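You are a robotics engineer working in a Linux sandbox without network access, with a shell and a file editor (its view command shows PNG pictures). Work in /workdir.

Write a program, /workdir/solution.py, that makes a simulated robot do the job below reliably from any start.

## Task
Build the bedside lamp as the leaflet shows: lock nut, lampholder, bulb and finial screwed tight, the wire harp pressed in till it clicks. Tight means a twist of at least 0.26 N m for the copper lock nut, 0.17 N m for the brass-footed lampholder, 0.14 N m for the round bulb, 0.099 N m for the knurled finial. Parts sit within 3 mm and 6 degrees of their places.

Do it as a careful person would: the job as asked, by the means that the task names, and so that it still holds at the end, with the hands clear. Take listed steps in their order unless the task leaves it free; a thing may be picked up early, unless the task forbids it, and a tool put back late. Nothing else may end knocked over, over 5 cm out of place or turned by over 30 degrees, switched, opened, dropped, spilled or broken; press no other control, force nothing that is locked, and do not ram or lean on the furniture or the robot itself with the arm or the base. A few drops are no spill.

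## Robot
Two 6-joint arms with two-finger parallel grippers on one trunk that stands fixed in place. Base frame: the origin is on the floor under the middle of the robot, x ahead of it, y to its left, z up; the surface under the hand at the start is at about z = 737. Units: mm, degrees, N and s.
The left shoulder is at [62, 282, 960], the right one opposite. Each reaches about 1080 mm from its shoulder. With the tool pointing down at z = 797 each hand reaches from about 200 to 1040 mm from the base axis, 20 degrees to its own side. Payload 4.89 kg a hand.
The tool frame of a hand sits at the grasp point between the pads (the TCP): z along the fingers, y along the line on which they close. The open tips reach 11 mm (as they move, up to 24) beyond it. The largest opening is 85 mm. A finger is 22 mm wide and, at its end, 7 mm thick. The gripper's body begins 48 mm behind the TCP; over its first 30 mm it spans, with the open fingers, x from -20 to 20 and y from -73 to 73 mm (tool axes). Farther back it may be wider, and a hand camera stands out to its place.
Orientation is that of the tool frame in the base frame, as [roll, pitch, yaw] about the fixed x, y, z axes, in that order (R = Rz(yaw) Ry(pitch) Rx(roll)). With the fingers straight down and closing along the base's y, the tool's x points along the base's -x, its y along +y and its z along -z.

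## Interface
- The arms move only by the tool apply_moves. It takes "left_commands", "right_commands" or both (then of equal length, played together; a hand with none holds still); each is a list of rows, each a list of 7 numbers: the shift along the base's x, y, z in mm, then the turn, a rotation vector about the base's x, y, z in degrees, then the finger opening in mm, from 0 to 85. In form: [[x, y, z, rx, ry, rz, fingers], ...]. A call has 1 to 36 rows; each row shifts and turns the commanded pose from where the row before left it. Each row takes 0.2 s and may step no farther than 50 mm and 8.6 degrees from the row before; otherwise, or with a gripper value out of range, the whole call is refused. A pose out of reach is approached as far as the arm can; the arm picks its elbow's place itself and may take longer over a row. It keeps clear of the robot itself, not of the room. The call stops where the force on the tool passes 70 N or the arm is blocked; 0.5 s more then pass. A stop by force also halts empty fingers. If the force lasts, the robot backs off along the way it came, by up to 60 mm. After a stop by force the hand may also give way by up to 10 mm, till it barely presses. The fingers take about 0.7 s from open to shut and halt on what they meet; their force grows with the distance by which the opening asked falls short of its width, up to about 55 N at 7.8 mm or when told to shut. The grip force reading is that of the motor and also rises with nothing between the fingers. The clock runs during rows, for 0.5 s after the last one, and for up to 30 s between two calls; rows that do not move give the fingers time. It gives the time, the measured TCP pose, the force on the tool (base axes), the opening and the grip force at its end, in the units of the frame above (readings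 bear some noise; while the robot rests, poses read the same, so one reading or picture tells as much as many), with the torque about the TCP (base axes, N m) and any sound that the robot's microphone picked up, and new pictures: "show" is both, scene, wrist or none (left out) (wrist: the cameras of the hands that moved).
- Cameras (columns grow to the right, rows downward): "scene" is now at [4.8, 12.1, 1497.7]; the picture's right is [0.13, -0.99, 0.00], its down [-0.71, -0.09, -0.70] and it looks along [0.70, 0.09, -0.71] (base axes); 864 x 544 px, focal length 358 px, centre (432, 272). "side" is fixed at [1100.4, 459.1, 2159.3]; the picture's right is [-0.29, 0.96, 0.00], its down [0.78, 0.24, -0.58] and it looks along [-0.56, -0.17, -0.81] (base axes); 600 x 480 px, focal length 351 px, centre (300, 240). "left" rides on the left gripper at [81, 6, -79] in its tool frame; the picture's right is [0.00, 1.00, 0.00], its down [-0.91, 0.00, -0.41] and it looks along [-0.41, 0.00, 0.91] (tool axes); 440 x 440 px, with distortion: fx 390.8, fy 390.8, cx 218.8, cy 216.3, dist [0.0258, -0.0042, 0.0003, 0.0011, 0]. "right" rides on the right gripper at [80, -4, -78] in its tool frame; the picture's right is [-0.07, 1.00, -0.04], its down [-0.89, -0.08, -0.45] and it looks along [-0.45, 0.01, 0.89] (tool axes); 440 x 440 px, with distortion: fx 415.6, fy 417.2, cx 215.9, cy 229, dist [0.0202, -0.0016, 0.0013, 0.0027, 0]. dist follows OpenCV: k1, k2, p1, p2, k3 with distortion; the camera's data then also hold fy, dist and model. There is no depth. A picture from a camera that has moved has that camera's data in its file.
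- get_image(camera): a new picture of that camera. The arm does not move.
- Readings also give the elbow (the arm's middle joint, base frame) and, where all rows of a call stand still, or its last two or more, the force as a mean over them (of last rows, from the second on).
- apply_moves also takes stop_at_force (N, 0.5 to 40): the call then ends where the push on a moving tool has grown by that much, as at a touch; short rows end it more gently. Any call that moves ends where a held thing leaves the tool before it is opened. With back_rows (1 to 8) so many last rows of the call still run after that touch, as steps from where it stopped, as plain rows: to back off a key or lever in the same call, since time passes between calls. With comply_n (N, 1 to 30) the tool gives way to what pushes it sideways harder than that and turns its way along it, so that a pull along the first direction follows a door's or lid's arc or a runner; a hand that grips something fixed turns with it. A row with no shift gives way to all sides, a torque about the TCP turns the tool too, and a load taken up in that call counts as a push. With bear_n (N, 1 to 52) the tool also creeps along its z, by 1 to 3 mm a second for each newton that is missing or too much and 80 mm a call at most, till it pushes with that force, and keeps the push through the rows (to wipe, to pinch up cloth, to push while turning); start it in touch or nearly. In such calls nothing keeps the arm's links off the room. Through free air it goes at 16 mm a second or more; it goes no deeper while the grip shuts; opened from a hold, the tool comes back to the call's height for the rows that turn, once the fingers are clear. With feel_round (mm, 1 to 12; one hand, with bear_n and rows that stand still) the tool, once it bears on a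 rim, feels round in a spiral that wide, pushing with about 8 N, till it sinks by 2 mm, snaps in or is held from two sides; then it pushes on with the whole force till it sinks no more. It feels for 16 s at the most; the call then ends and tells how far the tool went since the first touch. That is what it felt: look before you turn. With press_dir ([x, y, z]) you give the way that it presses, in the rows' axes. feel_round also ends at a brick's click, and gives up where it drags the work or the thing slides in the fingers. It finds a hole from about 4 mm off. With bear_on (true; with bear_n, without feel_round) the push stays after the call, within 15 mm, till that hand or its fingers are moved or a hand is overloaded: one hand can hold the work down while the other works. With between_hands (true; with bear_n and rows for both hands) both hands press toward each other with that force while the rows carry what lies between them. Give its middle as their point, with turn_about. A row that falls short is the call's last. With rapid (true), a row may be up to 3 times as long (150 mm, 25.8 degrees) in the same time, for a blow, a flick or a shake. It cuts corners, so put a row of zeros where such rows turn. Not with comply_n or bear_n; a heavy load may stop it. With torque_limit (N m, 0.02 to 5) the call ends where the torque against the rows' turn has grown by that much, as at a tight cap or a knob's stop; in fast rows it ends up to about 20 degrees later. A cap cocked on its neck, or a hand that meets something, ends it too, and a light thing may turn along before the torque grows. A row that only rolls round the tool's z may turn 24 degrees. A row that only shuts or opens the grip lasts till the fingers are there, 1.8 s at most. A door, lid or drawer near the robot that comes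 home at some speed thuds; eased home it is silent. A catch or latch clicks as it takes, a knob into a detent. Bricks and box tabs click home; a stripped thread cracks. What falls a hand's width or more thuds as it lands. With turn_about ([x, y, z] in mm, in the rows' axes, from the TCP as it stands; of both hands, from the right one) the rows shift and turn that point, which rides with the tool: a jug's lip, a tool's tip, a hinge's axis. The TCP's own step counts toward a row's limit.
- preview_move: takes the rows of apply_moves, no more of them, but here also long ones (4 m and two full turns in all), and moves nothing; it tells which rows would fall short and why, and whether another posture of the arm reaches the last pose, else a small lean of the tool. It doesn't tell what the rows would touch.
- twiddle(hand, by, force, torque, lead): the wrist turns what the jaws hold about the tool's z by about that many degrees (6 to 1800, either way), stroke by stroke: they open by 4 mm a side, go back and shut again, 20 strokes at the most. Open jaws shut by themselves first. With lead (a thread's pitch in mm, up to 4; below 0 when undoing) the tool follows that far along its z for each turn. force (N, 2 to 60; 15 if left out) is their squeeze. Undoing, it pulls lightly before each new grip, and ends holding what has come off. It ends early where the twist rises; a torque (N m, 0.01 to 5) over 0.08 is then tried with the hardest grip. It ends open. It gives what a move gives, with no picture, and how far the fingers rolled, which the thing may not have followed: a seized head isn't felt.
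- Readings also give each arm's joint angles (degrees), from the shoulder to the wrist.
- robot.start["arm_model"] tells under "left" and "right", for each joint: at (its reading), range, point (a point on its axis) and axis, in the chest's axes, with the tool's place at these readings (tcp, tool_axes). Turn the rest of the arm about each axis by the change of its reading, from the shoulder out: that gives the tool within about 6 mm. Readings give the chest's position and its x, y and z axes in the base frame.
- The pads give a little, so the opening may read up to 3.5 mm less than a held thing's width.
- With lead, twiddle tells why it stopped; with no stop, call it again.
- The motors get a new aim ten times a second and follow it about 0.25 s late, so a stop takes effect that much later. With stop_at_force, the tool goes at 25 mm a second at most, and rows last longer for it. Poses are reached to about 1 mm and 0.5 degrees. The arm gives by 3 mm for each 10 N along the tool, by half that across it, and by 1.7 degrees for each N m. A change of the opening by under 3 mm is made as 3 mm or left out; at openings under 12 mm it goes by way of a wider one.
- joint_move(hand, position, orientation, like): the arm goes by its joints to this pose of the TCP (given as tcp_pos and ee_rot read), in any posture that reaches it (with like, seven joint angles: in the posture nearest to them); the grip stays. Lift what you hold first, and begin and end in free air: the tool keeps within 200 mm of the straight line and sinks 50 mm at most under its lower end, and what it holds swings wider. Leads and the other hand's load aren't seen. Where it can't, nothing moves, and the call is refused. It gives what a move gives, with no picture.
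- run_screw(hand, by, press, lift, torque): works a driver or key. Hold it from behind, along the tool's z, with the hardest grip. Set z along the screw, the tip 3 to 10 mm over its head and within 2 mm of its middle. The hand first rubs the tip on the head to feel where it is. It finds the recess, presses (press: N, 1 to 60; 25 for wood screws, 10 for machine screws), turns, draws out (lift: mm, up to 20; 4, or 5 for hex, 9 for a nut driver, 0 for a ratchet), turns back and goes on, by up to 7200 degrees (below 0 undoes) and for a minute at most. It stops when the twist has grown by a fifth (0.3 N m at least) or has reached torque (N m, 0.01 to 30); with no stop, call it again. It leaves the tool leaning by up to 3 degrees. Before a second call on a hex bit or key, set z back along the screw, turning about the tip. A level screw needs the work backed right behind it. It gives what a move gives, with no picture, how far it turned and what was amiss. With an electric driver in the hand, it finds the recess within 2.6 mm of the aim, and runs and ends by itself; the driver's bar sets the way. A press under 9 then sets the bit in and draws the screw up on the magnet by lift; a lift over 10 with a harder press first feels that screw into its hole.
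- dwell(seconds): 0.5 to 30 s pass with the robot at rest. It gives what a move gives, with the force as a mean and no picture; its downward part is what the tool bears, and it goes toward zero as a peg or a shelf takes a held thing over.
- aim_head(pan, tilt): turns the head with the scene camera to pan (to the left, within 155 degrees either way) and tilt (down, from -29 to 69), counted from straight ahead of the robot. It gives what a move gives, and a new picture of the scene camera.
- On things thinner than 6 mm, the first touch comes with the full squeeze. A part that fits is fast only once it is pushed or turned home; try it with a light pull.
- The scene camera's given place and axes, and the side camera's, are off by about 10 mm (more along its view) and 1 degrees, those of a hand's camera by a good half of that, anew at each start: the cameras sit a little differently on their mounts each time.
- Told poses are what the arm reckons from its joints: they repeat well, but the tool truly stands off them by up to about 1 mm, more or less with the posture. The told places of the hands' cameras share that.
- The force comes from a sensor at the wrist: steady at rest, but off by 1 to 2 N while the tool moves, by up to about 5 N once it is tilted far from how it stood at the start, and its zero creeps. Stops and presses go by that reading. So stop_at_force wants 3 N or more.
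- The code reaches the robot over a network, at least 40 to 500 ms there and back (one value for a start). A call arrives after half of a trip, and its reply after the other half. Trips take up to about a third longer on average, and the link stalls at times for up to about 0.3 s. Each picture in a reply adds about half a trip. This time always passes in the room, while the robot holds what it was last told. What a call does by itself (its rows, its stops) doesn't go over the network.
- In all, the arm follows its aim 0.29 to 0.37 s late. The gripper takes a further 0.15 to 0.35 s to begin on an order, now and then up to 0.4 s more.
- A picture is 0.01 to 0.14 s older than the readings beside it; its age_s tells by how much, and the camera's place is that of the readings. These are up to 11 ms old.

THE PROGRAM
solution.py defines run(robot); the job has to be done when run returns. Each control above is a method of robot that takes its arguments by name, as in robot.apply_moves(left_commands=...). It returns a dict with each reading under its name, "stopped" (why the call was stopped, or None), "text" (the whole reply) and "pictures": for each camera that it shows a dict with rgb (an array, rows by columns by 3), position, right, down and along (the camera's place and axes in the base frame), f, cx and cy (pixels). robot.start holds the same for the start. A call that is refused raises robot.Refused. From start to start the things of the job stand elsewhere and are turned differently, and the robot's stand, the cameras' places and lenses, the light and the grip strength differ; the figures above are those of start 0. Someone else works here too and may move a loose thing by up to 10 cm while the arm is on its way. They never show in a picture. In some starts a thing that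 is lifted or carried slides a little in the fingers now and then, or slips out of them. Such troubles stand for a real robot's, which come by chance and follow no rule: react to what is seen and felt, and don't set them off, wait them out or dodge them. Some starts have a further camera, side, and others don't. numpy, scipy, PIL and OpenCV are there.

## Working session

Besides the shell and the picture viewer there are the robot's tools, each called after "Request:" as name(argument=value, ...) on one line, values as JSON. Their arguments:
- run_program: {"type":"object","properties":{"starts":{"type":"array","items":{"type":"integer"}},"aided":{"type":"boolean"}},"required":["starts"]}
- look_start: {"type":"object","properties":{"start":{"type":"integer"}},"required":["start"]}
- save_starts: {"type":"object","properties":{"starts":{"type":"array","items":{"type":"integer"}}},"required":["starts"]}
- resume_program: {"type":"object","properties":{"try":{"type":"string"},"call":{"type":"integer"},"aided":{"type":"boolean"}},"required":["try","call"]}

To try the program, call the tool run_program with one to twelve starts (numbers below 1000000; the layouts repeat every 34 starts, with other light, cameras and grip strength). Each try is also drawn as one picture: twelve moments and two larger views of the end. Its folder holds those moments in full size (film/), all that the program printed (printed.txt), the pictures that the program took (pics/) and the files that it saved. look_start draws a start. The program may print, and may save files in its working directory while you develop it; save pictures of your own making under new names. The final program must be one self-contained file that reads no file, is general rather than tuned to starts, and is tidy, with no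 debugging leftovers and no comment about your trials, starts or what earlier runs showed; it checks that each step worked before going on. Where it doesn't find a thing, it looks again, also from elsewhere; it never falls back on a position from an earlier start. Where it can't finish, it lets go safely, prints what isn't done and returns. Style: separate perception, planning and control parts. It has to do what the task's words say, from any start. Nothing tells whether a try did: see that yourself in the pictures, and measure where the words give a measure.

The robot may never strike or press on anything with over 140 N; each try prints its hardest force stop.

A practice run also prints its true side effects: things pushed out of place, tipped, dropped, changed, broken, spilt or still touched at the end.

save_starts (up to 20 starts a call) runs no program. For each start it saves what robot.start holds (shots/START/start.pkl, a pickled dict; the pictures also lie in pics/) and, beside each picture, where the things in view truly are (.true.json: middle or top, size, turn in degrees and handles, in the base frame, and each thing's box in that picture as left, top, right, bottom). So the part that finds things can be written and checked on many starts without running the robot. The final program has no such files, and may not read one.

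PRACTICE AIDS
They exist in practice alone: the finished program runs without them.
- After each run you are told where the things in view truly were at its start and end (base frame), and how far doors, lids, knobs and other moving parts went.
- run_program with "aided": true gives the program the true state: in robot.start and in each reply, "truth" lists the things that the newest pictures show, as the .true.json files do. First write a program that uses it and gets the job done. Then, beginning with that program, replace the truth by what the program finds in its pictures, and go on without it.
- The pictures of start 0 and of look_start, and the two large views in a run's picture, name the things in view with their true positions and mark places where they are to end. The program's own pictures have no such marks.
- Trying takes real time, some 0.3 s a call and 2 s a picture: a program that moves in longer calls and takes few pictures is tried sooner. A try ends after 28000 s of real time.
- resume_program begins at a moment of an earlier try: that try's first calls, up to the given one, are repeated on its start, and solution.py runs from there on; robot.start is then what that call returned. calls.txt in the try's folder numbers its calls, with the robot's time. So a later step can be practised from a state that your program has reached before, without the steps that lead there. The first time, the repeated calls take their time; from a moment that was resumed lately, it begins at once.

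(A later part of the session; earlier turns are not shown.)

```bash
cd /workdir && sed -n 1,400p src/20_perception.py
```

```text
# ======================================================================================
# Perception
# ======================================================================================

LIKELY, SURE = 0.12, 0.27  # scores from which a find counts at all, and from which it needs no second look
CONFIRMED = 0.2  # the score wanted of a close look
BACKED = 0.16  # the backing from which a fitted outline is believed
APPARENT_SCALE = 0.995  # blurred edges make a part look this much smaller than it is


class Camera:
    """What has been learnt about one hand camera: its mounting error and its colour cast."""

    def __init__(self):
        self.mount = Pose()
        self.grey = np.log([90.0, 90.0, 90.0])


class View:
    """One picture of a hand camera, with the maps that models are compared with."""

    DARK = 8.0  # grey levels added before ratios are taken, so that noise in the dark counts little

    def __init__(self, picture, camera, tool, opening, load=None):
        self.camera, self.tool = camera, tool
        self.rgb = np.ascontiguousarray(picture['rgb'])
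        self.size = np.array(self.rgb.shape[1::-1])
        self.told = Pose(picture['position'], Rotation.from_matrix(
            np.c_[picture['right'], picture['down'], picture['along']]).as_matrix())
        self.focal = np.array([picture['f'], picture.get('fy', picture['f'])])
        self.centre = np.array([picture['cx'], picture['cy']])
        self.distortion = np.array(picture.get('dist', np.zeros(5)), float)
        self.colour = np.log(cv2.GaussianBlur(self.rgb.astype('f'), (0, 0), 1.0) + self.DARK)
        self.slopes = self._slopes()
        self.clear = self._beside_fingers(opening)
        self.covers = [Cover(load, self)] if load else []

    @property
    def pose(self):
        return self.told @ self.camera.mount

    def from_tool(self):
        """The same view in the frame of its hand, for a look at what that carries."""
        view = copy.copy(self)
        view.told, view.tool, view.covers = self.tool.inverse @ self.told, Pose(), []
        return view

    def _slopes(self):
        """Slopes along both picture axes of brightness and two hues, in units of a faint edge."""
        smooth = cv2.GaussianBlur(self.rgb.astype('f'), (0, 0), 0.7)
        bands = smooth @ np.array([[0.33, 0.7, -0.4], [0.34, -0.7, -0.4], [0.33, 0.0, 0.8]], 'f')
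        slopes = [cv2.Sobel(bands, -1, *order, scale=1 / 8) for order in ((1, 0), (0, 1))]
        noise = np.percentile(abs(slopes[0][::3, ::3]), 35, axis=(0, 1)).astype('f') / 0.45
        level = cv2.GaussianBlur(bands[..., 0], (0, 0), 3)[..., None]
        faint = np.hypot(3.5 * noise, 0.018 * (level + self.DARK))
        return [slope / faint for slope in slopes]

    @cached_property
    def tones(self):
        """A map of the hues beside the mat's, with the brightness counted from that of the surroundings."""
        tones = hues(self.colour - self.camera.grey).astype('f')
        coarse = np.where(self.clear > 0, tones[..., 2], np.median(tones[self.clear > 0, 2]))[4::8, 4::8]
        light = cv2.resize(median_filter(coarse, 17), tuple(self.size))
        tones[..., 2] -= 0.8 * np.clip(light, -1.3, 0.2)
        return tones

    @cached_property
    def glitter(self):
        """A map of where the picture is both busy and colourless, as bare threads are, from 0 to 1."""
        energy = cv2.GaussianBlur(sum((slope ** 2).sum(2) for slope in self.slopes), (0, 0), 1.0)
        tint = length(self.tones[..., :2])
        return (energy / (energy + 6) * np.exp(-(tint / 0.22) ** 4)).astype('f')

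    def _beside_fingers(self, opening):
        clear = np.ones(self.rgb.shape[:2], np.uint8)
        for corners in finger_boxes(opening):
            pixels, _ = self.project(self.tool(list(itertools.product(*zip(*corners)))))
            cv2.fillConvexPoly(clear, cv2.convexHull(pixels.astype(np.int32)), 0)
        return clear

    def project(self, points):
        """Pixels and depths of points."""
        pose = self.pose
        local = (points - pose.p) @ pose.R
        x, y = (local[:, :2] / np.maximum(local[:, 2:], 5)).T
        k1, k2, p1, p2, k3 = self.distortion
        r2 = np.minimum(x * x + y * y, 1.2)
        gain = 1 + r2 * (k1 + r2 * (k2 + r2 * k3)) + 2 * np.clip(p1 * y + p2 * x, -0.01, 0.01)
        return np.c_[x * gain + p2 * r2, y * gain + p1 * r2] * self.focal + self.centre, local[:, 2]

    def rays(self, pixels):
        """Directions of pixels in the camera's own axes."""
        matrix = np.array([[self.focal[0], 0, self.centre[0]], [0, self.focal[1], self.centre[1]], [0, 0, 1]])
        flat = cv2.undistortPoints(np.asarray(pixels, float).reshape(-1, 1, 2), matrix, self.distortion)[:, 0]
        return np.c_[flat, np.ones(len(flat))]

    def on_level(self, pixels, height):
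        """Where the pixels' rays come down to a height."""
        pose = self.pose
        rays = self.rays(pixels) @ pose.R.T
        return pose.p + rays * ((height - pose.p[2]) / np.minimum(rays[:, 2:], -0.05))

    def shows(self, pixels):
        inside = ((pixels > 2) & (pixels < self.size - 3)).all(1)
        u, v = (pixels * inside[:, None]).astype(int).T
        return inside & (self.clear[v, u] > 0)

    def frames(self, thing):
        """Whether some of the thing may lie within the picture."""
        pixels, depth = self.project(thing.middle[None])
        margin = 0.7 * thing.reach * self.focal / max(depth[0], 20)
        return depth[0] > 20 and (abs(pixels[0] - self.size / 2) < self.size / 2 + margin).all()


def sample(image, pixels):
    grid = pixels.astype('f').reshape(len(pixels), -1, 2)
    values = cv2.remap(image, grid, None, cv2.INTER_LINEAR, borderMode=cv2.BORDER_REPLICATE)
    return values.reshape(*pixels.shape[:-1], -1)


class Cover:
    """A coarse depth picture of one thing, which tells what the thing hides in a view."""

    def __init__(self, thing, view):
        pixels, depth = view.project(thing.points)
        self.cell = max(1.0, 1.2 * GRAIN * view.focal[0] / max(np.percentile(depth, 10), 40))
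        self.limits = np.clip([pixels.min(0), pixels.max(0)], 0, view.size) + np.array([[-2], [2]]) * self.cell
        size = self._cells(self.limits[1:])
        nearest = np.full((size[0][0] + 1, size[1][0] + 1), 1e6, 'f')
        np.minimum.at(nearest, self._cells(pixels[depth > 5]), depth[depth > 5].astype('f'))
        self.nearest = nearest
        self.inner = cv2.dilate(nearest, np.ones((3, 3)))

    def _cells(self, pixels):
        return tuple(((np.clip(pixels, *self.limits) - self.limits[0]) / self.cell).astype(int).T)

    def hides(self, pixels, depth, own=False):
        return depth > (self.inner if own else self.nearest)[self._cells(pixels)] + (1.5 if own else 5)


def in_sight(thing, view, points, covers):
    """Pixels of points of the thing, and which of them nothing hides."""
    pixels, depth = view.project(points)
    seen = view.shows(pixels) & (depth > 20) & ~Cover(thing, view).hides(pixels, depth, own=True)
    for cover in covers:
        seen &= ~cover.hides(pixels, depth)
    return pixels, seen


def facing_edges(thing, view):
    """The edge samples of the thing's shape that are its contour, or creases turned to the camera."""
    edges = thing.shape.edges
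    sight = thing.pose.inverse(view.pose.p) / thing.scale - edges[:, :3]
    one, other = (np.einsum('ij,ij->i', edges[:, k:k + 3], sight) > 0 for k in (6, 9))
    return edges[(one != other) | (one & (edges[:, 12] > 0))]


def facing_skin(thing, view):
    """Spots on the thing that are turned to the camera, their apparent sizes and their materials."""
    spots = thing.shape.spots
    points = thing.place(spots[:, :3])
    facing = (unit(spots[:, 3:6]) @ thing.pose.R.T * unit(view.pose.p - points)).sum(1)
    return points[facing > 0.3], facing[facing > 0.3], spots[facing > 0.3, 6].astype(int)


class Outline:
    """The edges that a thing would show in a view."""

    def __init__(self, thing, view, covers=()):
        edges = facing_edges(thing, view)
        self.edges = edges[in_sight(thing, view, thing.place(edges[:, :3]), covers)[1]]
        self.view = view
        self.follow(thing)

    def follow(self, thing):
        self.points = thing.place(self.edges[:, :3])
        self.pixels, self.depth = self.view.project(self.points)
        along = self.view.project(thing.place(self.edges[:, :3] + self.edges[:, 3:6]))[0] - self.pixels
        self.weights = length(along)
        self.normals = unit(along)[:, ::-1] * [1, -1]

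    def slopes(self, offsets):
        """Squared slope of the picture across and along each edge, at offsets across it."""
        pixels = self.pixels[:, None] + self.normals[:, None] * offsets[:, None]
        su, sv = (sample(slope, pixels) for slope in self.view.slopes)
        nu, nv = self.normals.T[..., None, None]
        return ((su * nu + sv * nv) ** 2).sum(2), ((sv * nu - su * nv) ** 2).sum(2)

    def support(self):
        """For each edge sample, how clearly the picture shows an edge there (-1 to 1)."""
        across, along = self.slopes(np.zeros(1))
        return ((across - 2 * along) / (across + 2 * along + 1))[:, 0]

    def gaps(self, reach):
        """Offsets in pixels to the most fitting edges of the picture, and how far to trust each."""
        offsets = np.arange(-reach - 1, reach + 1.1, 0.5)
        across, along = self.slopes(offsets)
        strength = np.sqrt(across)
        left, middle, right = strength[:, :-2], strength[:, 1:-1], strength[:, 2:]
        clarity = np.maximum((across - 3 * along) / (across + 3 * along + 2), 0)[:, 1:-1]
        merit = clarity * ((middle >= left) & (middle > right)) * np.exp(-0.5 * (offsets[1:-1] / reach) ** 2)
        best = (np.arange(len(merit)), merit.argmax(1))
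        bend = np.maximum(2 * middle[best] - left[best] - right[best], 1e-6)
        return offsets[1:-1][best[1]] + np.clip(0.25 * (right[best] - left[best]) / bend, -0.3, 0.3), merit[best]

    def pull(self):
        """Pixels that each sample moves across its edge for a millimetre along each base axis."""
        pose = self.view.pose
        slant = (self.normals * (self.pixels - self.view.centre)).sum(1)
        return np.c_[self.normals * self.view.focal, -slant] / self.depth[:, None] @ pose.R.T


@dataclass
class Freedom:
    """How far a fit may be expected to move a thing: mm along and degrees about three axes."""
    shift: tuple
    turn: tuple = (0, 0, 0)
    scale: float = 0.0
    axes: np.ndarray = field(default_factory=lambda: np.eye(3))
    pivot: np.ndarray = None


class Sight:
    """Views together with the known things that may hide something in them."""

    def __init__(self, views, others=()):
        self.views, self.others, self._covers = list(views), list(others), {}

    def of(self, thing):
        """The views that may show the thing, each with the covers that may lie before it."""
        for view in self.views:
            if view.frames(thing):
                eye = view.pose.p
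                ray = unit(thing.middle - eye)
                before = [other for other in self.others
                          if length(np.cross(other.middle - eye, ray)) < other.reach + thing.reach]
                for other in before:
                    if (view, other) not in self._covers:
                        self._covers[view, other] = Cover(other, view)
                yield view, view.covers + [self._covers[view, other] for other in before]

    def fit(self, thing, freedom, reaches=(4, 2.5, 1.5)):
        """The thing moved so that its outline lies on the edges of the pictures."""
        spread = np.r_[freedom.shift, np.radians(freedom.turn), freedom.scale]
        pivot = thing.middle if freedom.pivot is None else freedom.pivot
        moved = np.zeros(7)
        for reach in reaches:
            outlines = [Outline(thing, view, covers) for view, covers in self.of(thing)]
            outlines = [outline for outline in outlines if len(outline.points) > 5]
            for _ in range(2 if outlines else 0):
                rows = []
                for outline in outlines:
                    outline.follow(thing)
                    gaps, trust = outline.gaps(reach)
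                    pull = outline.pull()
                    rows.append(np.c_[pull @ freedom.axes, np.cross(outline.points - pivot, pull) @ freedom.axes,
                                      ((outline.points - thing.pose.p) * pull).sum(1), gaps, trust * outline.weights])
                rows = np.vstack(rows)
                step = robust_step(rows[:, :7] * spread, rows[:, 7], rows[:, 8] / 8, reach / 2.5, moved)
                moved += step
                step = step * spread
                shift = freedom.axes @ step[:3]
                pose = thing.pose.turned(turn(freedom.axes @ np.degrees(step[3:6])), pivot).shifted(shift)
                thing, pivot = Thing(thing.kind, pose, thing.scale * (1 + step[6])), pivot + shift
        return thing

    def evidence(self, thing):
        """For each view: how much of the thing is in sight, how well edges agree, how well colours agree."""
        rows = []
        for view, covers in self.of(thing):
            outline = Outline(thing, view, covers)
            points, areas, paints = facing_skin(thing, view)
            pixels, seen = in_sight(thing, view, points, covers)
            if len(outline.points) > 5 and seen.sum() > 3:
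                colours = agreement(sample(view.tones, pixels[seen]), paints[seen])
                rows.append(((areas[seen].sum() / areas.sum()) ** 2,
                             np.average(outline.support(), weights=outline.weights + 1e-9),
                             np.average(colours, weights=areas[seen])))
        return np.array(rows).reshape(-1, 3)

    def hue(self, thing):
        """How well the colours agree on as much of the thing as is in sight, up to 1."""
        shares, _, colours = self.evidence(thing).T
        return shares @ colours / (shares.sum() + 1e-9)

    def backing(self, thing):
        """How well the pictures bear out as much of the thing's outline as is in sight, up to 1."""
        outlines = [Outline(thing, view, covers) for view, covers in self.of(thing)]
        outlines = [outline for outline in outlines if len(outline.points) > 5]
        return sum(o.weights @ o.support() for o in outlines) / (sum(o.weights.sum() for o in outlines) + 30)

    def glitter(self, thing):
        """How much the pictures glitter where the thing has bare steel, from -0.5 to 0.5."""
        steel = thing.shape.skin[thing.shape.skin[:, 6] == MATERIAL_NAMES.index('steel')]
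        points, total, weight = thing.place(steel[:, :3]), 0, 60
        for view, covers in self.of(thing) if len(steel) else ():
            pixels, seen = in_sight(thing, view, points, covers)
            areas = seen * np.maximum((steel[:, 3:6] @ thing.pose.R.T * unit(view.pose.p - points)).sum(1), 0)
            total, weight = total + areas @ (sample(view.glitter, pixels)[:, 0] - 0.5), weight + areas.sum()
        return total / weight

    def track(self, thing, freedom, good=0.4, tries=10):
        """Like fit, but also from other starts within the freedom until a fit is good; with its backing."""
        fitted = self.fit(thing, freedom)
        best = (self.backing(fitted) + 0.02, fitted)
        chance = np.random.default_rng(0).normal(size=(tries, 6)) * np.r_[freedom.shift, freedom.turn]
        for jump in [np.zeros(6), *chance]:
            pivot = thing.middle if freedom.pivot is None else freedom.pivot
            start = thing.pose.turned(turn(freedom.axes @ jump[3:]), pivot).shifted(freedom.axes @ jump[:3])
            fitted = self.fit(thing.at(start), freedom, (12, 6, 3, 1.5))
            best = max(best, (self.backing(fitted), fitted), key=first)
            if best[0] > good:
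                break
        return best

    def score(self, thing):
        """How sure it is that the thing is there, from 0 to about 0.7."""
        shares, edges, colours = self.evidence(thing).T
        return (shares * np.maximum(edges, 0) * colours).sum() / (shares.sum() + 0.15)


def robust_step(slopes, gaps, weights, tolerance, moved):
    """Least squares that discounts stray gaps, with a unit prior on the sum of all steps."""
    step = np.zeros(slopes.shape[1])
    for width in (3 * tolerance, 1.5 * tolerance, tolerance, tolerance):
        weighted = slopes.T * (weights / (1 + ((gaps - slopes @ step) / width) ** 2) ** 2)
        step = np.linalg.solve(weighted @ slopes + np.eye(len(step)), weighted @ gaps - moved)
    return step


def calibrate(camera, views):
    """Finds the camera's mounting error from spots seen in several views; returns the spots in space."""
    sift = cv2.SIFT_create(900, contrastThreshold=0.015)
    spots = []
    for view in views:
        grey = cv2.cvtColor(view.rgb, cv2.COLOR_RGB2GRAY)
        grey = cv2.convertScaleAbs(grey, alpha=200 / max(np.percentile(grey, 99), 20))
        keys, marks = sift.detectAndCompute(grey, cv2.erode(view.clear, np.ones((25, 25))))
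        if len(keys) > 8:
            spots.append((view.told, view.rays(np.array([key.pt for key in keys]) - 0.25), marks))
    pairs = [(i, j, spots[i][1][best.queryIdx], spots[j][1][best.trainIdx])
             for i, j in itertools.combinations(range(len(spots)), 2) if length(spots[i][0].p - spots[j][0].p) > 30
             for best, second in cv2.BFMatcher().knnMatch(spots[i][2], spots[j][2], k=2)
             if best.distance < 0.72 * second.distance]
    if len(pairs) < 40:
        return np.zeros((0, 3))
    first, second, rays_a, rays_b = map(np.array, zip(*pairs))
    axes, places = np.array([s[0].R for s in spots]), np.array([s[0].p for s in spots])

    def crossing(error):
        """By how many pixels each pair of rays misses, where it crosses and how far ahead."""
        R, p = axes @ turn(error[3:]), places + axes @ error[:3]
        a, b = np.einsum('nij,nj->ni', R[first], rays_a), np.einsum('nij,nj->ni', R[second], rays_b)
        normal, base = np.cross(a, b), p[second] - p[first]
        size = length(normal) + 1e-9
        ta, tb = ((np.cross(base, ray) * normal).sum(1) / size ** 2 for ray in (b, a))
        miss = (base * normal).sum(1) / size / np.hypot(ta, tb) * views[0].focal[0]
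        return miss, p[first] + a * ta[:, None], np.minimum(ta, tb)

    error = np.zeros(6)
    miss, _, ahead = crossing(error)
    likely = (abs(miss) < 25) & (ahead > 80)
    for tolerance in (4, 1.2, 0.4):
        error = least_squares(lambda e: np.r_[crossing(e)[0][likely], e / [20, 20, 25, 2, 2, 2]],
                              error, loss='cauchy', f_scale=tolerance).x
    camera.mount = Pose(error[:3], turn(error[3:]))
    miss, points, ahead = crossing(error)
    return points[(abs(miss) < 0.6) & (ahead > 80)]


def hues(colour):
    """Log colours as log(red/green), log(blue/green) and log brightness."""
    return colour @ np.array([[1, 0, 0.33], [-1, -1, 0.5], [0, 1, 0.17]], 'f')


def balance(camera, views):
    """Takes the commonest near-neutral colour in the views, the mat's, for the camera's grey."""
    colours = np.vstack([cv2.blur(view.colour, (5, 5))[::6, ::6][view.clear[::6, ::6] > 0] for view in views])
    tints = hues(colours)[:, :2]
    near = cdist(tints[::len(tints) // 200], tints) < 0.04
    votes = near.sum(1) * np.exp(-(length(tints[::len(tints) // 200]) / 0.4) ** 2)
    camera.grey = np.median(colours[near[votes.argmax()]], axis=0)


def agreement(seen, paints):
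    """How well hues agree with materials, from 0 to 1. Gloss and shade change a tint's strength most."""
    wanted = np.array(list(MATERIALS.values()), 'f')[paints]
    off = seen - wanted
    strength = length(wanted[..., :2])
    paler = (off[..., :2] * wanted[..., :2]).sum(-1) / strength
    other = (off[..., :2] ** 2).sum(-1) - paler ** 2
    distance = paler ** 2 / (0.045 ** 2 + (0.3 * strength) ** 2) + other / (0.03 + 0.05 * strength) ** 2
    return np.exp(-(distance + (off[..., 2] / 0.45) ** 2) / 8)


def resting_axes(kind, tilts):
    """The orientations to try for a kind that rests at these tilts."""
    for tilt in tilts:
```

```bash
cd /workdir && sed -n 401,750p src/20_perception.py
```

```text
        period = (kind.period or 1) if tilt in (0, 180) else 360
        step = np.clip(450 / kind.shape.reach, 6, 30) * (2 if kind.rolls else 1)
        for yaw in np.arange(0, period, step):
            yield turn(Z * yaw) @ turn(X * tilt)


def evenly(weights, count):
    """Indices of so many samples, spread by their weights."""
    return np.searchsorted(np.cumsum(weights), (np.arange(count) + 0.5) / count * weights.sum())


class Scanner:
    """Slides the look that a resting thing would have over one view, tile by tile, at half size."""

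    TILE, PAD, DIRECTIONS = 44, 110, 12

    def __init__(self, view):
        self.view = view
        su, sv = view.slopes
        tensor = np.dstack([(su * su - sv * sv).sum(2), (2 * su * sv).sum(2), (su * su + sv * sv).sum(2) + 1])
        tensor = cv2.GaussianBlur(tensor, (0, 0), 1.0)[::2, ::2]
        clear = view.clear[::2, ::2]
        angles = np.arange(self.DIRECTIONS) * 2 * np.pi / self.DIRECTIONS
        maps = [np.maximum((tensor[..., 0] * np.cos(a) + tensor[..., 1] * np.sin(a)) / tensor[..., 2], -0.6)
                for a in angles]
        maps += [agreement(view.tones[::2, ::2], paint) for paint in range(len(MATERIALS))]
        padded = np.pad(np.array(maps, 'f') * clear, ((0, 0), (self.PAD,) * 2, (self.PAD,) * 2))
        self.maps = padded[:, self.PAD:-self.PAD, self.PAD:-self.PAD]
        self.windows = np.lib.stride_tricks.sliding_window_view(padded, (self.TILE,) * 2, (1, 2))

    def blank(self, thing):
        """Leaves out what a known thing accounts for."""
        pixels = self.view.project(thing.points)[0]
        u, v = (pixels[self.view.shows(pixels)] / 2).round().astype(int).T
        taken = np.zeros(self.maps.shape[1:], np.uint8)
        taken[v, u] = 1
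        self.maps[:self.DIRECTIONS] *= 1 - cv2.erode(cv2.dilate(taken, np.ones((5, 5))), np.ones((3, 3)))

    def tiles(self, kind):
        """Corners of the tiles that hold both edges and the kind's main colour."""
        paint = np.bincount(kind.shape.spots[:, 6].astype(int)).argmax()
        busy = cv2.dilate(cv2.blur(self.maps[:self.DIRECTIONS].max(0), (7, 7)), np.ones((5, 5)))
        hope = cv2.blur(self.maps[self.DIRECTIONS + paint], (5, 5)) * busy
        return [np.array([u, v]) for v in range(0, hope.shape[0], self.TILE) for u in range(0, hope.shape[1], self.TILE)
                if hope[v:v + self.TILE, u:u + self.TILE].max() > 0.17]

    def guesses(self, kind, scene, tilts):
        """The best match, with its merit, in each tile that shows a wanted part of the table."""
        found = []
        things = [Thing(kind, Pose(R=R), scene.scale).resting(Z * scene.table) for R in resting_axes(kind, tilts)]
        height = things[0].place(kind.shape.spots[:, :3])[:, 2].mean()
        for corner in self.tiles(kind):
            spot = self.view.on_level(2 * corner + self.TILE, height)[0]
            if scene.may_hold_parts(spot, 70):
                matches = [self.match(thing.at(thing.pose.shifted(level(spot)))) for thing in things]
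                found.append(max(matches, key=first))
        return [(merit, thing) for merit, thing in found if merit > 0.03 and scene.may_hold_parts(thing.middle)]

    def match(self, thing):
        view = self.view
        edges = facing_edges(thing, view)
        sight = unit(thing.pose.inverse(view.pose.p))
        edges = edges[evenly(length(edges[:, 3:6] - np.outer(edges[:, 3:6] @ sight, sight)), 64)]
        points, areas, paints = facing_skin(thing, view)
        chosen = evenly(areas, 20)
        ends = thing.place(np.vstack([edges[:, :3], edges[:, :3] + edges[:, 3:6]]))
        pixels = view.project(np.vstack([ends, points[chosen]]))[0]
        along = pixels[64:128] - pixels[:64]
        layers = np.round(np.arctan2(-along[:, 0], along[:, 1]) / np.pi * self.DIRECTIONS).astype(int) % self.DIRECTIONS
        u, v = np.clip(np.round(pixels / 2).astype(int) - self.TILE // 2 + self.PAD, 0, min(self.windows.shape[1:3]) - 1).T
        merit = (self.windows[layers, v[:64], u[:64]].mean(0)
                 * self.windows[self.DIRECTIONS + paints[chosen], v[128:], u[128:]].mean(0))
        slide = 2 * (np.array(np.unravel_index(merit.argmax(), merit.shape))[::-1] - self.TILE // 2)
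        anchor = np.median(ends, axis=0)
        shift = view.on_level(view.project(anchor[None])[0] + slide, anchor[2])[0] - anchor
        return merit.max(), thing.at(thing.pose.shifted(shift))


def resting_freedom(thing):
    """The ways in which a thing that rests on the table can be placed."""
    tilt = (20 if thing.kind.rolls else 1.5) if thing.lying else 0
    return Freedom((6, 6, 4 if tilt > 5 else 0.5), (tilt, tilt, 15 if thing.lying or thing.kind.period else 0),
                   pivot=thing.handle if thing.kind.rolls else None)


def best_roll(sight, thing, table):
    """A sphere turned about its centre till its cap or bore lies where the pictures show one."""
    views = sorted(sight.of(thing), key=lambda pair: -Outline(thing, *pair).weights.sum())[:6]
    sight = Sight([view for view, _ in views], sight.others)

    def merit(guess):
        return sight.backing(guess) + 0.7 * sight.glitter(guess) + 0.02 * (abs(guess.tilt - thing.kind.rests[0]) < 3)

    def rolled(yaw, tilt):
        return thing.at(thing.pose.turned(swing(thing.pose.axis, turn(Z * yaw) @ turn(Y * tilt) @ Z), thing.handle))

    guesses = [rolled(yaw, tilt) for tilt in thing.kind.rolls
               for yaw in np.arange(0, 360, 10 / max(np.sin(np.radians(tilt)), 0.01))]
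    best = max([guess for guess in guesses if guess.pose.p[2] > table - 3] or [thing], key=merit)
    return max((rolled(bearing(best.pose.axis) + yaw, best.tilt + tilt)
                for yaw in range(-6, 7, 3) for tilt in (0, -5, 5)), key=merit)


class Search:
    """Looks through some views for things that rest on the table, beside those already known."""

    def __init__(self, views, known):
        self.sight = Sight(views)
        self.scanners = [Scanner(view) for view in views if view.pose.axis[2] < -0.7]
        for thing in known:
            self.claim(thing)

    def claim(self, thing):
        self.sight.others.append(thing)
        for scanner in self.scanners:
            scanner.blank(thing)

    def find(self, kind, scene, tilts, freedom=None, hints=()):
        """The likeliest thing of this kind in the views, with its score; (0, None) if there is none."""
        guesses = [guess for scanner in self.scanners for guess in scanner.guesses(kind, scene, tilts)]
        taken = self.sight.others + [thing for thing in scene.mistaken if thing.kind is kind]
        guesses = [guess for guess in guesses if not any(overlap(guess[1], other) for other in taken)]
        score, found = 0, None
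        for rank, starts in enumerate([hints, *itertools.islice(gather(guesses, 20 if freedom else 7), 9)]):
            if rank > 3 and score > SURE:
                break
            for start in starts:
                thing = self.sight.fit(start, freedom or resting_freedom(start), (9, 5, 2.5, 1.5)[not freedom:])
                score, found = max((score, found), (self.sight.score(thing), thing), key=first)
        if found and kind.rolls and any(tilts):
            found = best_roll(self.sight, found, scene.table)
        return score, found


def gather(guesses, within):
    """Groups of unlike guesses for one place, the place with the most votes first."""
    guesses = sorted(guesses, key=first, reverse=True)
    while guesses:
        votes = np.array([merit for merit, _ in guesses]) ** 2
        centres = np.array([thing.handle if thing.kind.rolls else thing.middle for _, thing in guesses])
        apart = cdist(centres, centres)
        gaps = apart[((apart < within) @ votes + votes).argmax()]
        starts = []
        for (_, thing), gap in zip(guesses, gaps):
            if gap < within and all(length(thing.pose.p - other.pose.p) > 2.5 or not np.allclose(thing.pose.R, other.pose.R)
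                                    for other in starts):
                starts.append(thing)
        yield starts[:4]
        guesses = [guess for guess, gap in zip(guesses, gaps) if gap > within + 3]


def harp_in(block, sight):
    """The harp that stands in one end of the block, with its score."""
    fits = []
    for yaw in (0, 180):
        pose = block.pose @ Pose(R=turn(Z * yaw)) @ Pose(np.array(HARP_IN_BLOCK) * block.scale)
        fits.append(sight.fit(Thing(KINDS['harp'], pose, block.scale), Freedom((2, 2, 1), (2, 2, 2), pivot=pose.p)))
    return max(((sight.score(thing), thing) for thing in fits), key=first)


def find_leaflet(spots, table):
    """The leaning sheet on which most of the spots lie, a little oversized, or None."""
    spots = spots[(spots[:, 2] > table + 15) & (spots[:, 2] < table + LEAFLET_LENGTH)]
    if len(spots) < 30:
        return None
    a, b, c = spots[np.random.default_rng(0).integers(len(spots), size=(3, 200))]
    normals = unit(np.cross(b - a, c - a))
    on = abs(spots @ normals.T - (a * normals).sum(1)) < 4 * (length(normals) > 0.5)
    spots = spots[on[:, on.sum(0).argmax()]]
    spots = spots[length(spots - np.median(spots, axis=0)) < LEAFLET_LENGTH]
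    middle = spots.mean(0)
    normal = np.linalg.svd(spots - middle, full_matrices=False)[2][2]
    normal *= np.sign(normal[2])
    across = unit(np.cross(Z, normal))
    up = np.cross(normal, across)
    low, high = np.percentile((spots - middle) @ across, [1, 99])
    foot = middle + across * (low + high) / 2 + up * (table - middle[2]) / max(up[2], 0.3)
    half = (high - low) / 2 + 30
    sheet = Shape(box((-half, 0, -3), (half, LEAFLET_LENGTH, 0), 'white'))
    return Thing(Kind('leaflet', sheet), Pose(foot, np.c_[across, up, normal]), 1.0)


def adjust(camera, views, things, known):
    """Fits the camera's mount together with the places of upright things, the table's height and
    the kit's scale; returns the last two."""
    things = list(things)
    sights = [Sight(views, [other for other in known if other is not thing]) for thing in things]
    spread = np.r_[[2] * 3, np.radians([0.3] * 3), 5, 0.03, [3] * (2 * len(things))]
    moved = np.zeros(len(spread))
    for reach in (3.5, 2.5, 1.5, 1.5):
        rows = []
        for i, (thing, sight) in enumerate(zip(things, sights)):
            for outline in (Outline(thing, view, covers) for view, covers in sight.of(thing)):
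                if len(outline.points) > 5:
                    eye, pull, (gaps, trust) = outline.view.pose, outline.pull(), outline.gaps(reach)
                    own = np.zeros((len(pull), len(things), 2))
                    own[:, i] = pull[:, :2]
                    rows.append(np.c_[-pull @ eye.R, np.cross(pull, outline.points - eye.p) @ eye.R, pull[:, 2],
                                      ((outline.points - thing.pose.p) * pull).sum(1), own.reshape(len(pull), -1),
                                      gaps, trust * outline.weights / np.sqrt(outline.weights.sum() + 100)])
        if not rows:
            break
        rows = np.vstack(rows)
        step = robust_step(rows[:, :-2] * spread, rows[:, -2], rows[:, -1], reach / 2.5, moved)
        moved += step
        step = step * spread
        camera.mount = camera.mount @ Pose(step[:3], turn(np.degrees(step[3:6])))
        things = [Thing(thing.kind, thing.pose.shifted(np.r_[shift, step[6]]), thing.scale * (1 + step[7]))
                  for thing, shift in zip(things, step[8:].reshape(-1, 2))]
    return things[0].pose.p[2], things[0].scale


def overlap(a, b):
    """Whether the two things would stand in each other."""
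    if length(a.middle - b.middle) > a.reach + b.reach:
        return False
    small, large = sorted((a, b), key=lambda thing: thing.reach)
    depth = cv2.pointPolygonTest(large.footprint, tuple(small.middle[:2]), True)
    return depth > (14 if KINDS['bulb'] in (a.kind, b.kind) else -2)


class Scene:
    """What is known of the table: the loose parts, the lamp as far as it is built and the fixtures."""

    def __init__(self):
        self.table, self.scale = 737, 0.975  # first guesses, till they are measured
        self.leaflet = self.block = self.lamp = None
        self.loose = []
        self.mistaken = []  # finds that a close look did not bear out
        self.surroundings = None  # height map of what stands beside the kit
        self.site = None  # where the lamp is about to be moved
        self.waiting_arm = None  # posture of an arm that holds something aside

    def things(self, *without):
        return [thing for thing in (self.leaflet, self.block, self.lamp, *self.loose) if thing and thing not in without]

    @property
    def bench(self):
        """The frame of the work place."""
        return Pose(self.block.pose.p, turn(Z * wrap(bearing(self.block.pose.R[:, 1]), 180)))

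    def may_hold_parts(self, point, margin=0):
        """Whether the point is on this kit's part of the bench and not behind its leaflet."""
        across, _, before = self.leaflet.pose.inverse(point) if self.leaflet else (0, 0, 0)
        if before < -margin - 15 and abs(across) < self.leaflet.reach / 2:
            return False
        if not self.block:
            return abs(across) < 470 + margin and 420 - margin < point[0] < 1150 + margin
        place = self.bench.inverse(point)[:2]
        return (place > OWN_BENCH[0] - margin).all() and (place < OWN_BENCH[1] + margin).all()

    def swap(self, old, new):
        self.loose = [thing for thing in self.loose if thing is not old] + ([new] if new else [])

    def refine(self, by_camera):
        """Settles the cameras' mounts, the table's height and the kit's scale, and fits everything anew."""
        standing = [self.lamp] + [thing for thing in self.loose if not thing.lying and thing.kind.period != 180]
        table, scale = np.mean([adjust(camera, views, standing, self.things()) for camera, views in by_camera.items()], 0)
        views = [view for own in by_camera.values() for view in own]

        def anew(thing):
            start = Thing(thing.kind, thing.pose.shifted(Z * (table - self.table)), scale / APPARENT_SCALE)
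            return Sight(views, self.things(thing)).fit(start, resting_freedom(thing))

        self.lamp, self.block, *self.loose = [anew(thing) for thing in (self.lamp, self.block, *self.loose)]
        self.table, self.scale = table, scale / APPARENT_SCALE

    def on_lamp(self, kind, height, yaw=0.0):
        """A part of this kind on the lamp's axis, at a nominal height."""
        place = np.r_[self.lamp.pose.p[:2], self.lamp.pose.p[2] + height * self.scale]
        return Thing(kind, Pose(place, self.lamp.pose.R @ turn(Z * yaw)), self.scale)

    def lamp_with(self, kind, height, axes):
        """The lamp with one more part. The first part that isn't round gives the lamp its heading."""
        lamp = self.lamp
        pose = lamp.pose if lamp.kind.period else Pose(lamp.pose.p, turn(Z * bearing(axes[:, 0])))
        part = kind.shape.solid(Pose(Z * height, turn(Z * bearing(pose.R.T @ axes[:, 0]))))
        return Thing(replace(lamp.kind, shape=Shape(lamp.shape.solid(), part), period=lamp.kind.period or kind.period),
                     pose, lamp.scale)


def sight_resting(sight, thing):
    """The thing as it is seen to rest at about the place expected, or None if it isn't there."""
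    freedom = resting_freedom(thing)
    backing, seen = sight.track(thing, replace(freedom, shift=(6, 6, 0.5), turn=np.minimum(freedom.turn, (1.5, 1.5, 10))))
    return seen if backing > BACKED and sight.hue(seen) > 0.3 else None


def comes_to_rest(thing, table):
    """How a part that is let go on the table ends: one that leans a little rocks upright on its lowest point."""
    if thing.tilt > 35:
        return thing
    pose = thing.pose.turned(swing(thing.pose.axis, Z), thing.points[thing.points[:, 2].argmin()])
    return thing.at(Pose(np.r_[pose.p[:2], table], pose.R))


def find_on_lamp(sight, scene, step):
    """The step's part at the height on the lamp that the views bear out best, with its score."""
    kind = step.kind
    heights = np.arange(step.seat, step.entry + 2, 2.0)
    yaws = {'harp': (0,), 'shade': (30, 90), 'saddle': range(0, 180, 5)}.get(kind.name, (0,))
    guesses = [scene.on_lamp(kind, height, yaw) for height in heights for yaw in yaws]
    part = max(guesses, key=lambda guess: sight.backing(guess) * sight.hue(guess))
    sway = 3 if kind.name in ('harp', 'shade') else 0.5
    part = sight.fit(part, Freedom((0.7, 0.7, 2), (sway, sway, 8 if kind.period else 0), pivot=part.place(Z * part.shape.height)))
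    return sight.backing(part) * sight.hue(part), part


def sits_right(scene, step, part, home=False):
    """Whether the part is down where it should be once it is set on, or screwed home."""
    return part.tilt < 7 and part.pose.p[2] < scene.on_lamp(step.kind, step.seat if home else step.landing).pose.p[2] + 3


def centre_on_lamp(sight, scene, part):
    """The part on the lamp, placed by fitting both together; the lamp's place is updated too."""
    both = scene.lamp_with(part.kind, (part.pose.p[2] - scene.lamp.pose.p[2]) / scene.scale, part.pose.R)
    scene.lamp = scene.lamp.at(locate_lamp(sight, both)[1].pose)
    part = part.at(Pose(np.r_[scene.lamp.pose.p[:2], part.pose.p[2]]))
    return sight.fit(part, Freedom((0.5, 0.5, 1)))


def lamp_freedom(lamp):
    return Freedom((4, 4, 0.7), (0, 0, 8 if lamp.kind.period else 0), pivot=lamp.pose.p)


def locate_lamp(sight, lamp):
    """The lamp fitted to the views, however its saddle has turned, with its backing."""
    backing, lamp = sight.track(lamp, lamp_freedom(lamp), good=0.3, tries=6)
    if lamp.kind.period:
        turned = max((lamp.at(lamp.pose @ Pose(R=turn(Z * yaw))) for yaw in range(-90, 90, 6)), key=sight.backing)
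        turned = sight.fit(turned, lamp_freedom(lamp))
        return max((backing, lamp), (sight.backing(turned), turned), key=first)
    return backing, lamp


def locate_held(views, held):
    """The pose in the hand of what it holds, with its backing.

    One camera tells little of the distance, so that stays near what was expected unless the thing
    has visibly slid.
    """
    sight = Sight(view.from_tool() for view in views)
    ray = unit((held.handle - sight.views[0].pose.p) * [1, 0, 1])
    axes = np.c_[np.cross(Y, ray), Y, ray]
    sway = 5 if held.kind.rolls or held.kind.period else 0.7
    backing, found = sight.track(held, Freedom((3, 1.2, 2), (sway, 7, sway), 0.005, axes, held.handle))
    slid = (found.handle - held.handle) @ axes
    if abs(slid[0]) < 1.2 and abs(slid[2]) < 3:
        found = found.at(found.pose.shifted(-0.7 * slid[2] * ray))
    return backing, found
```

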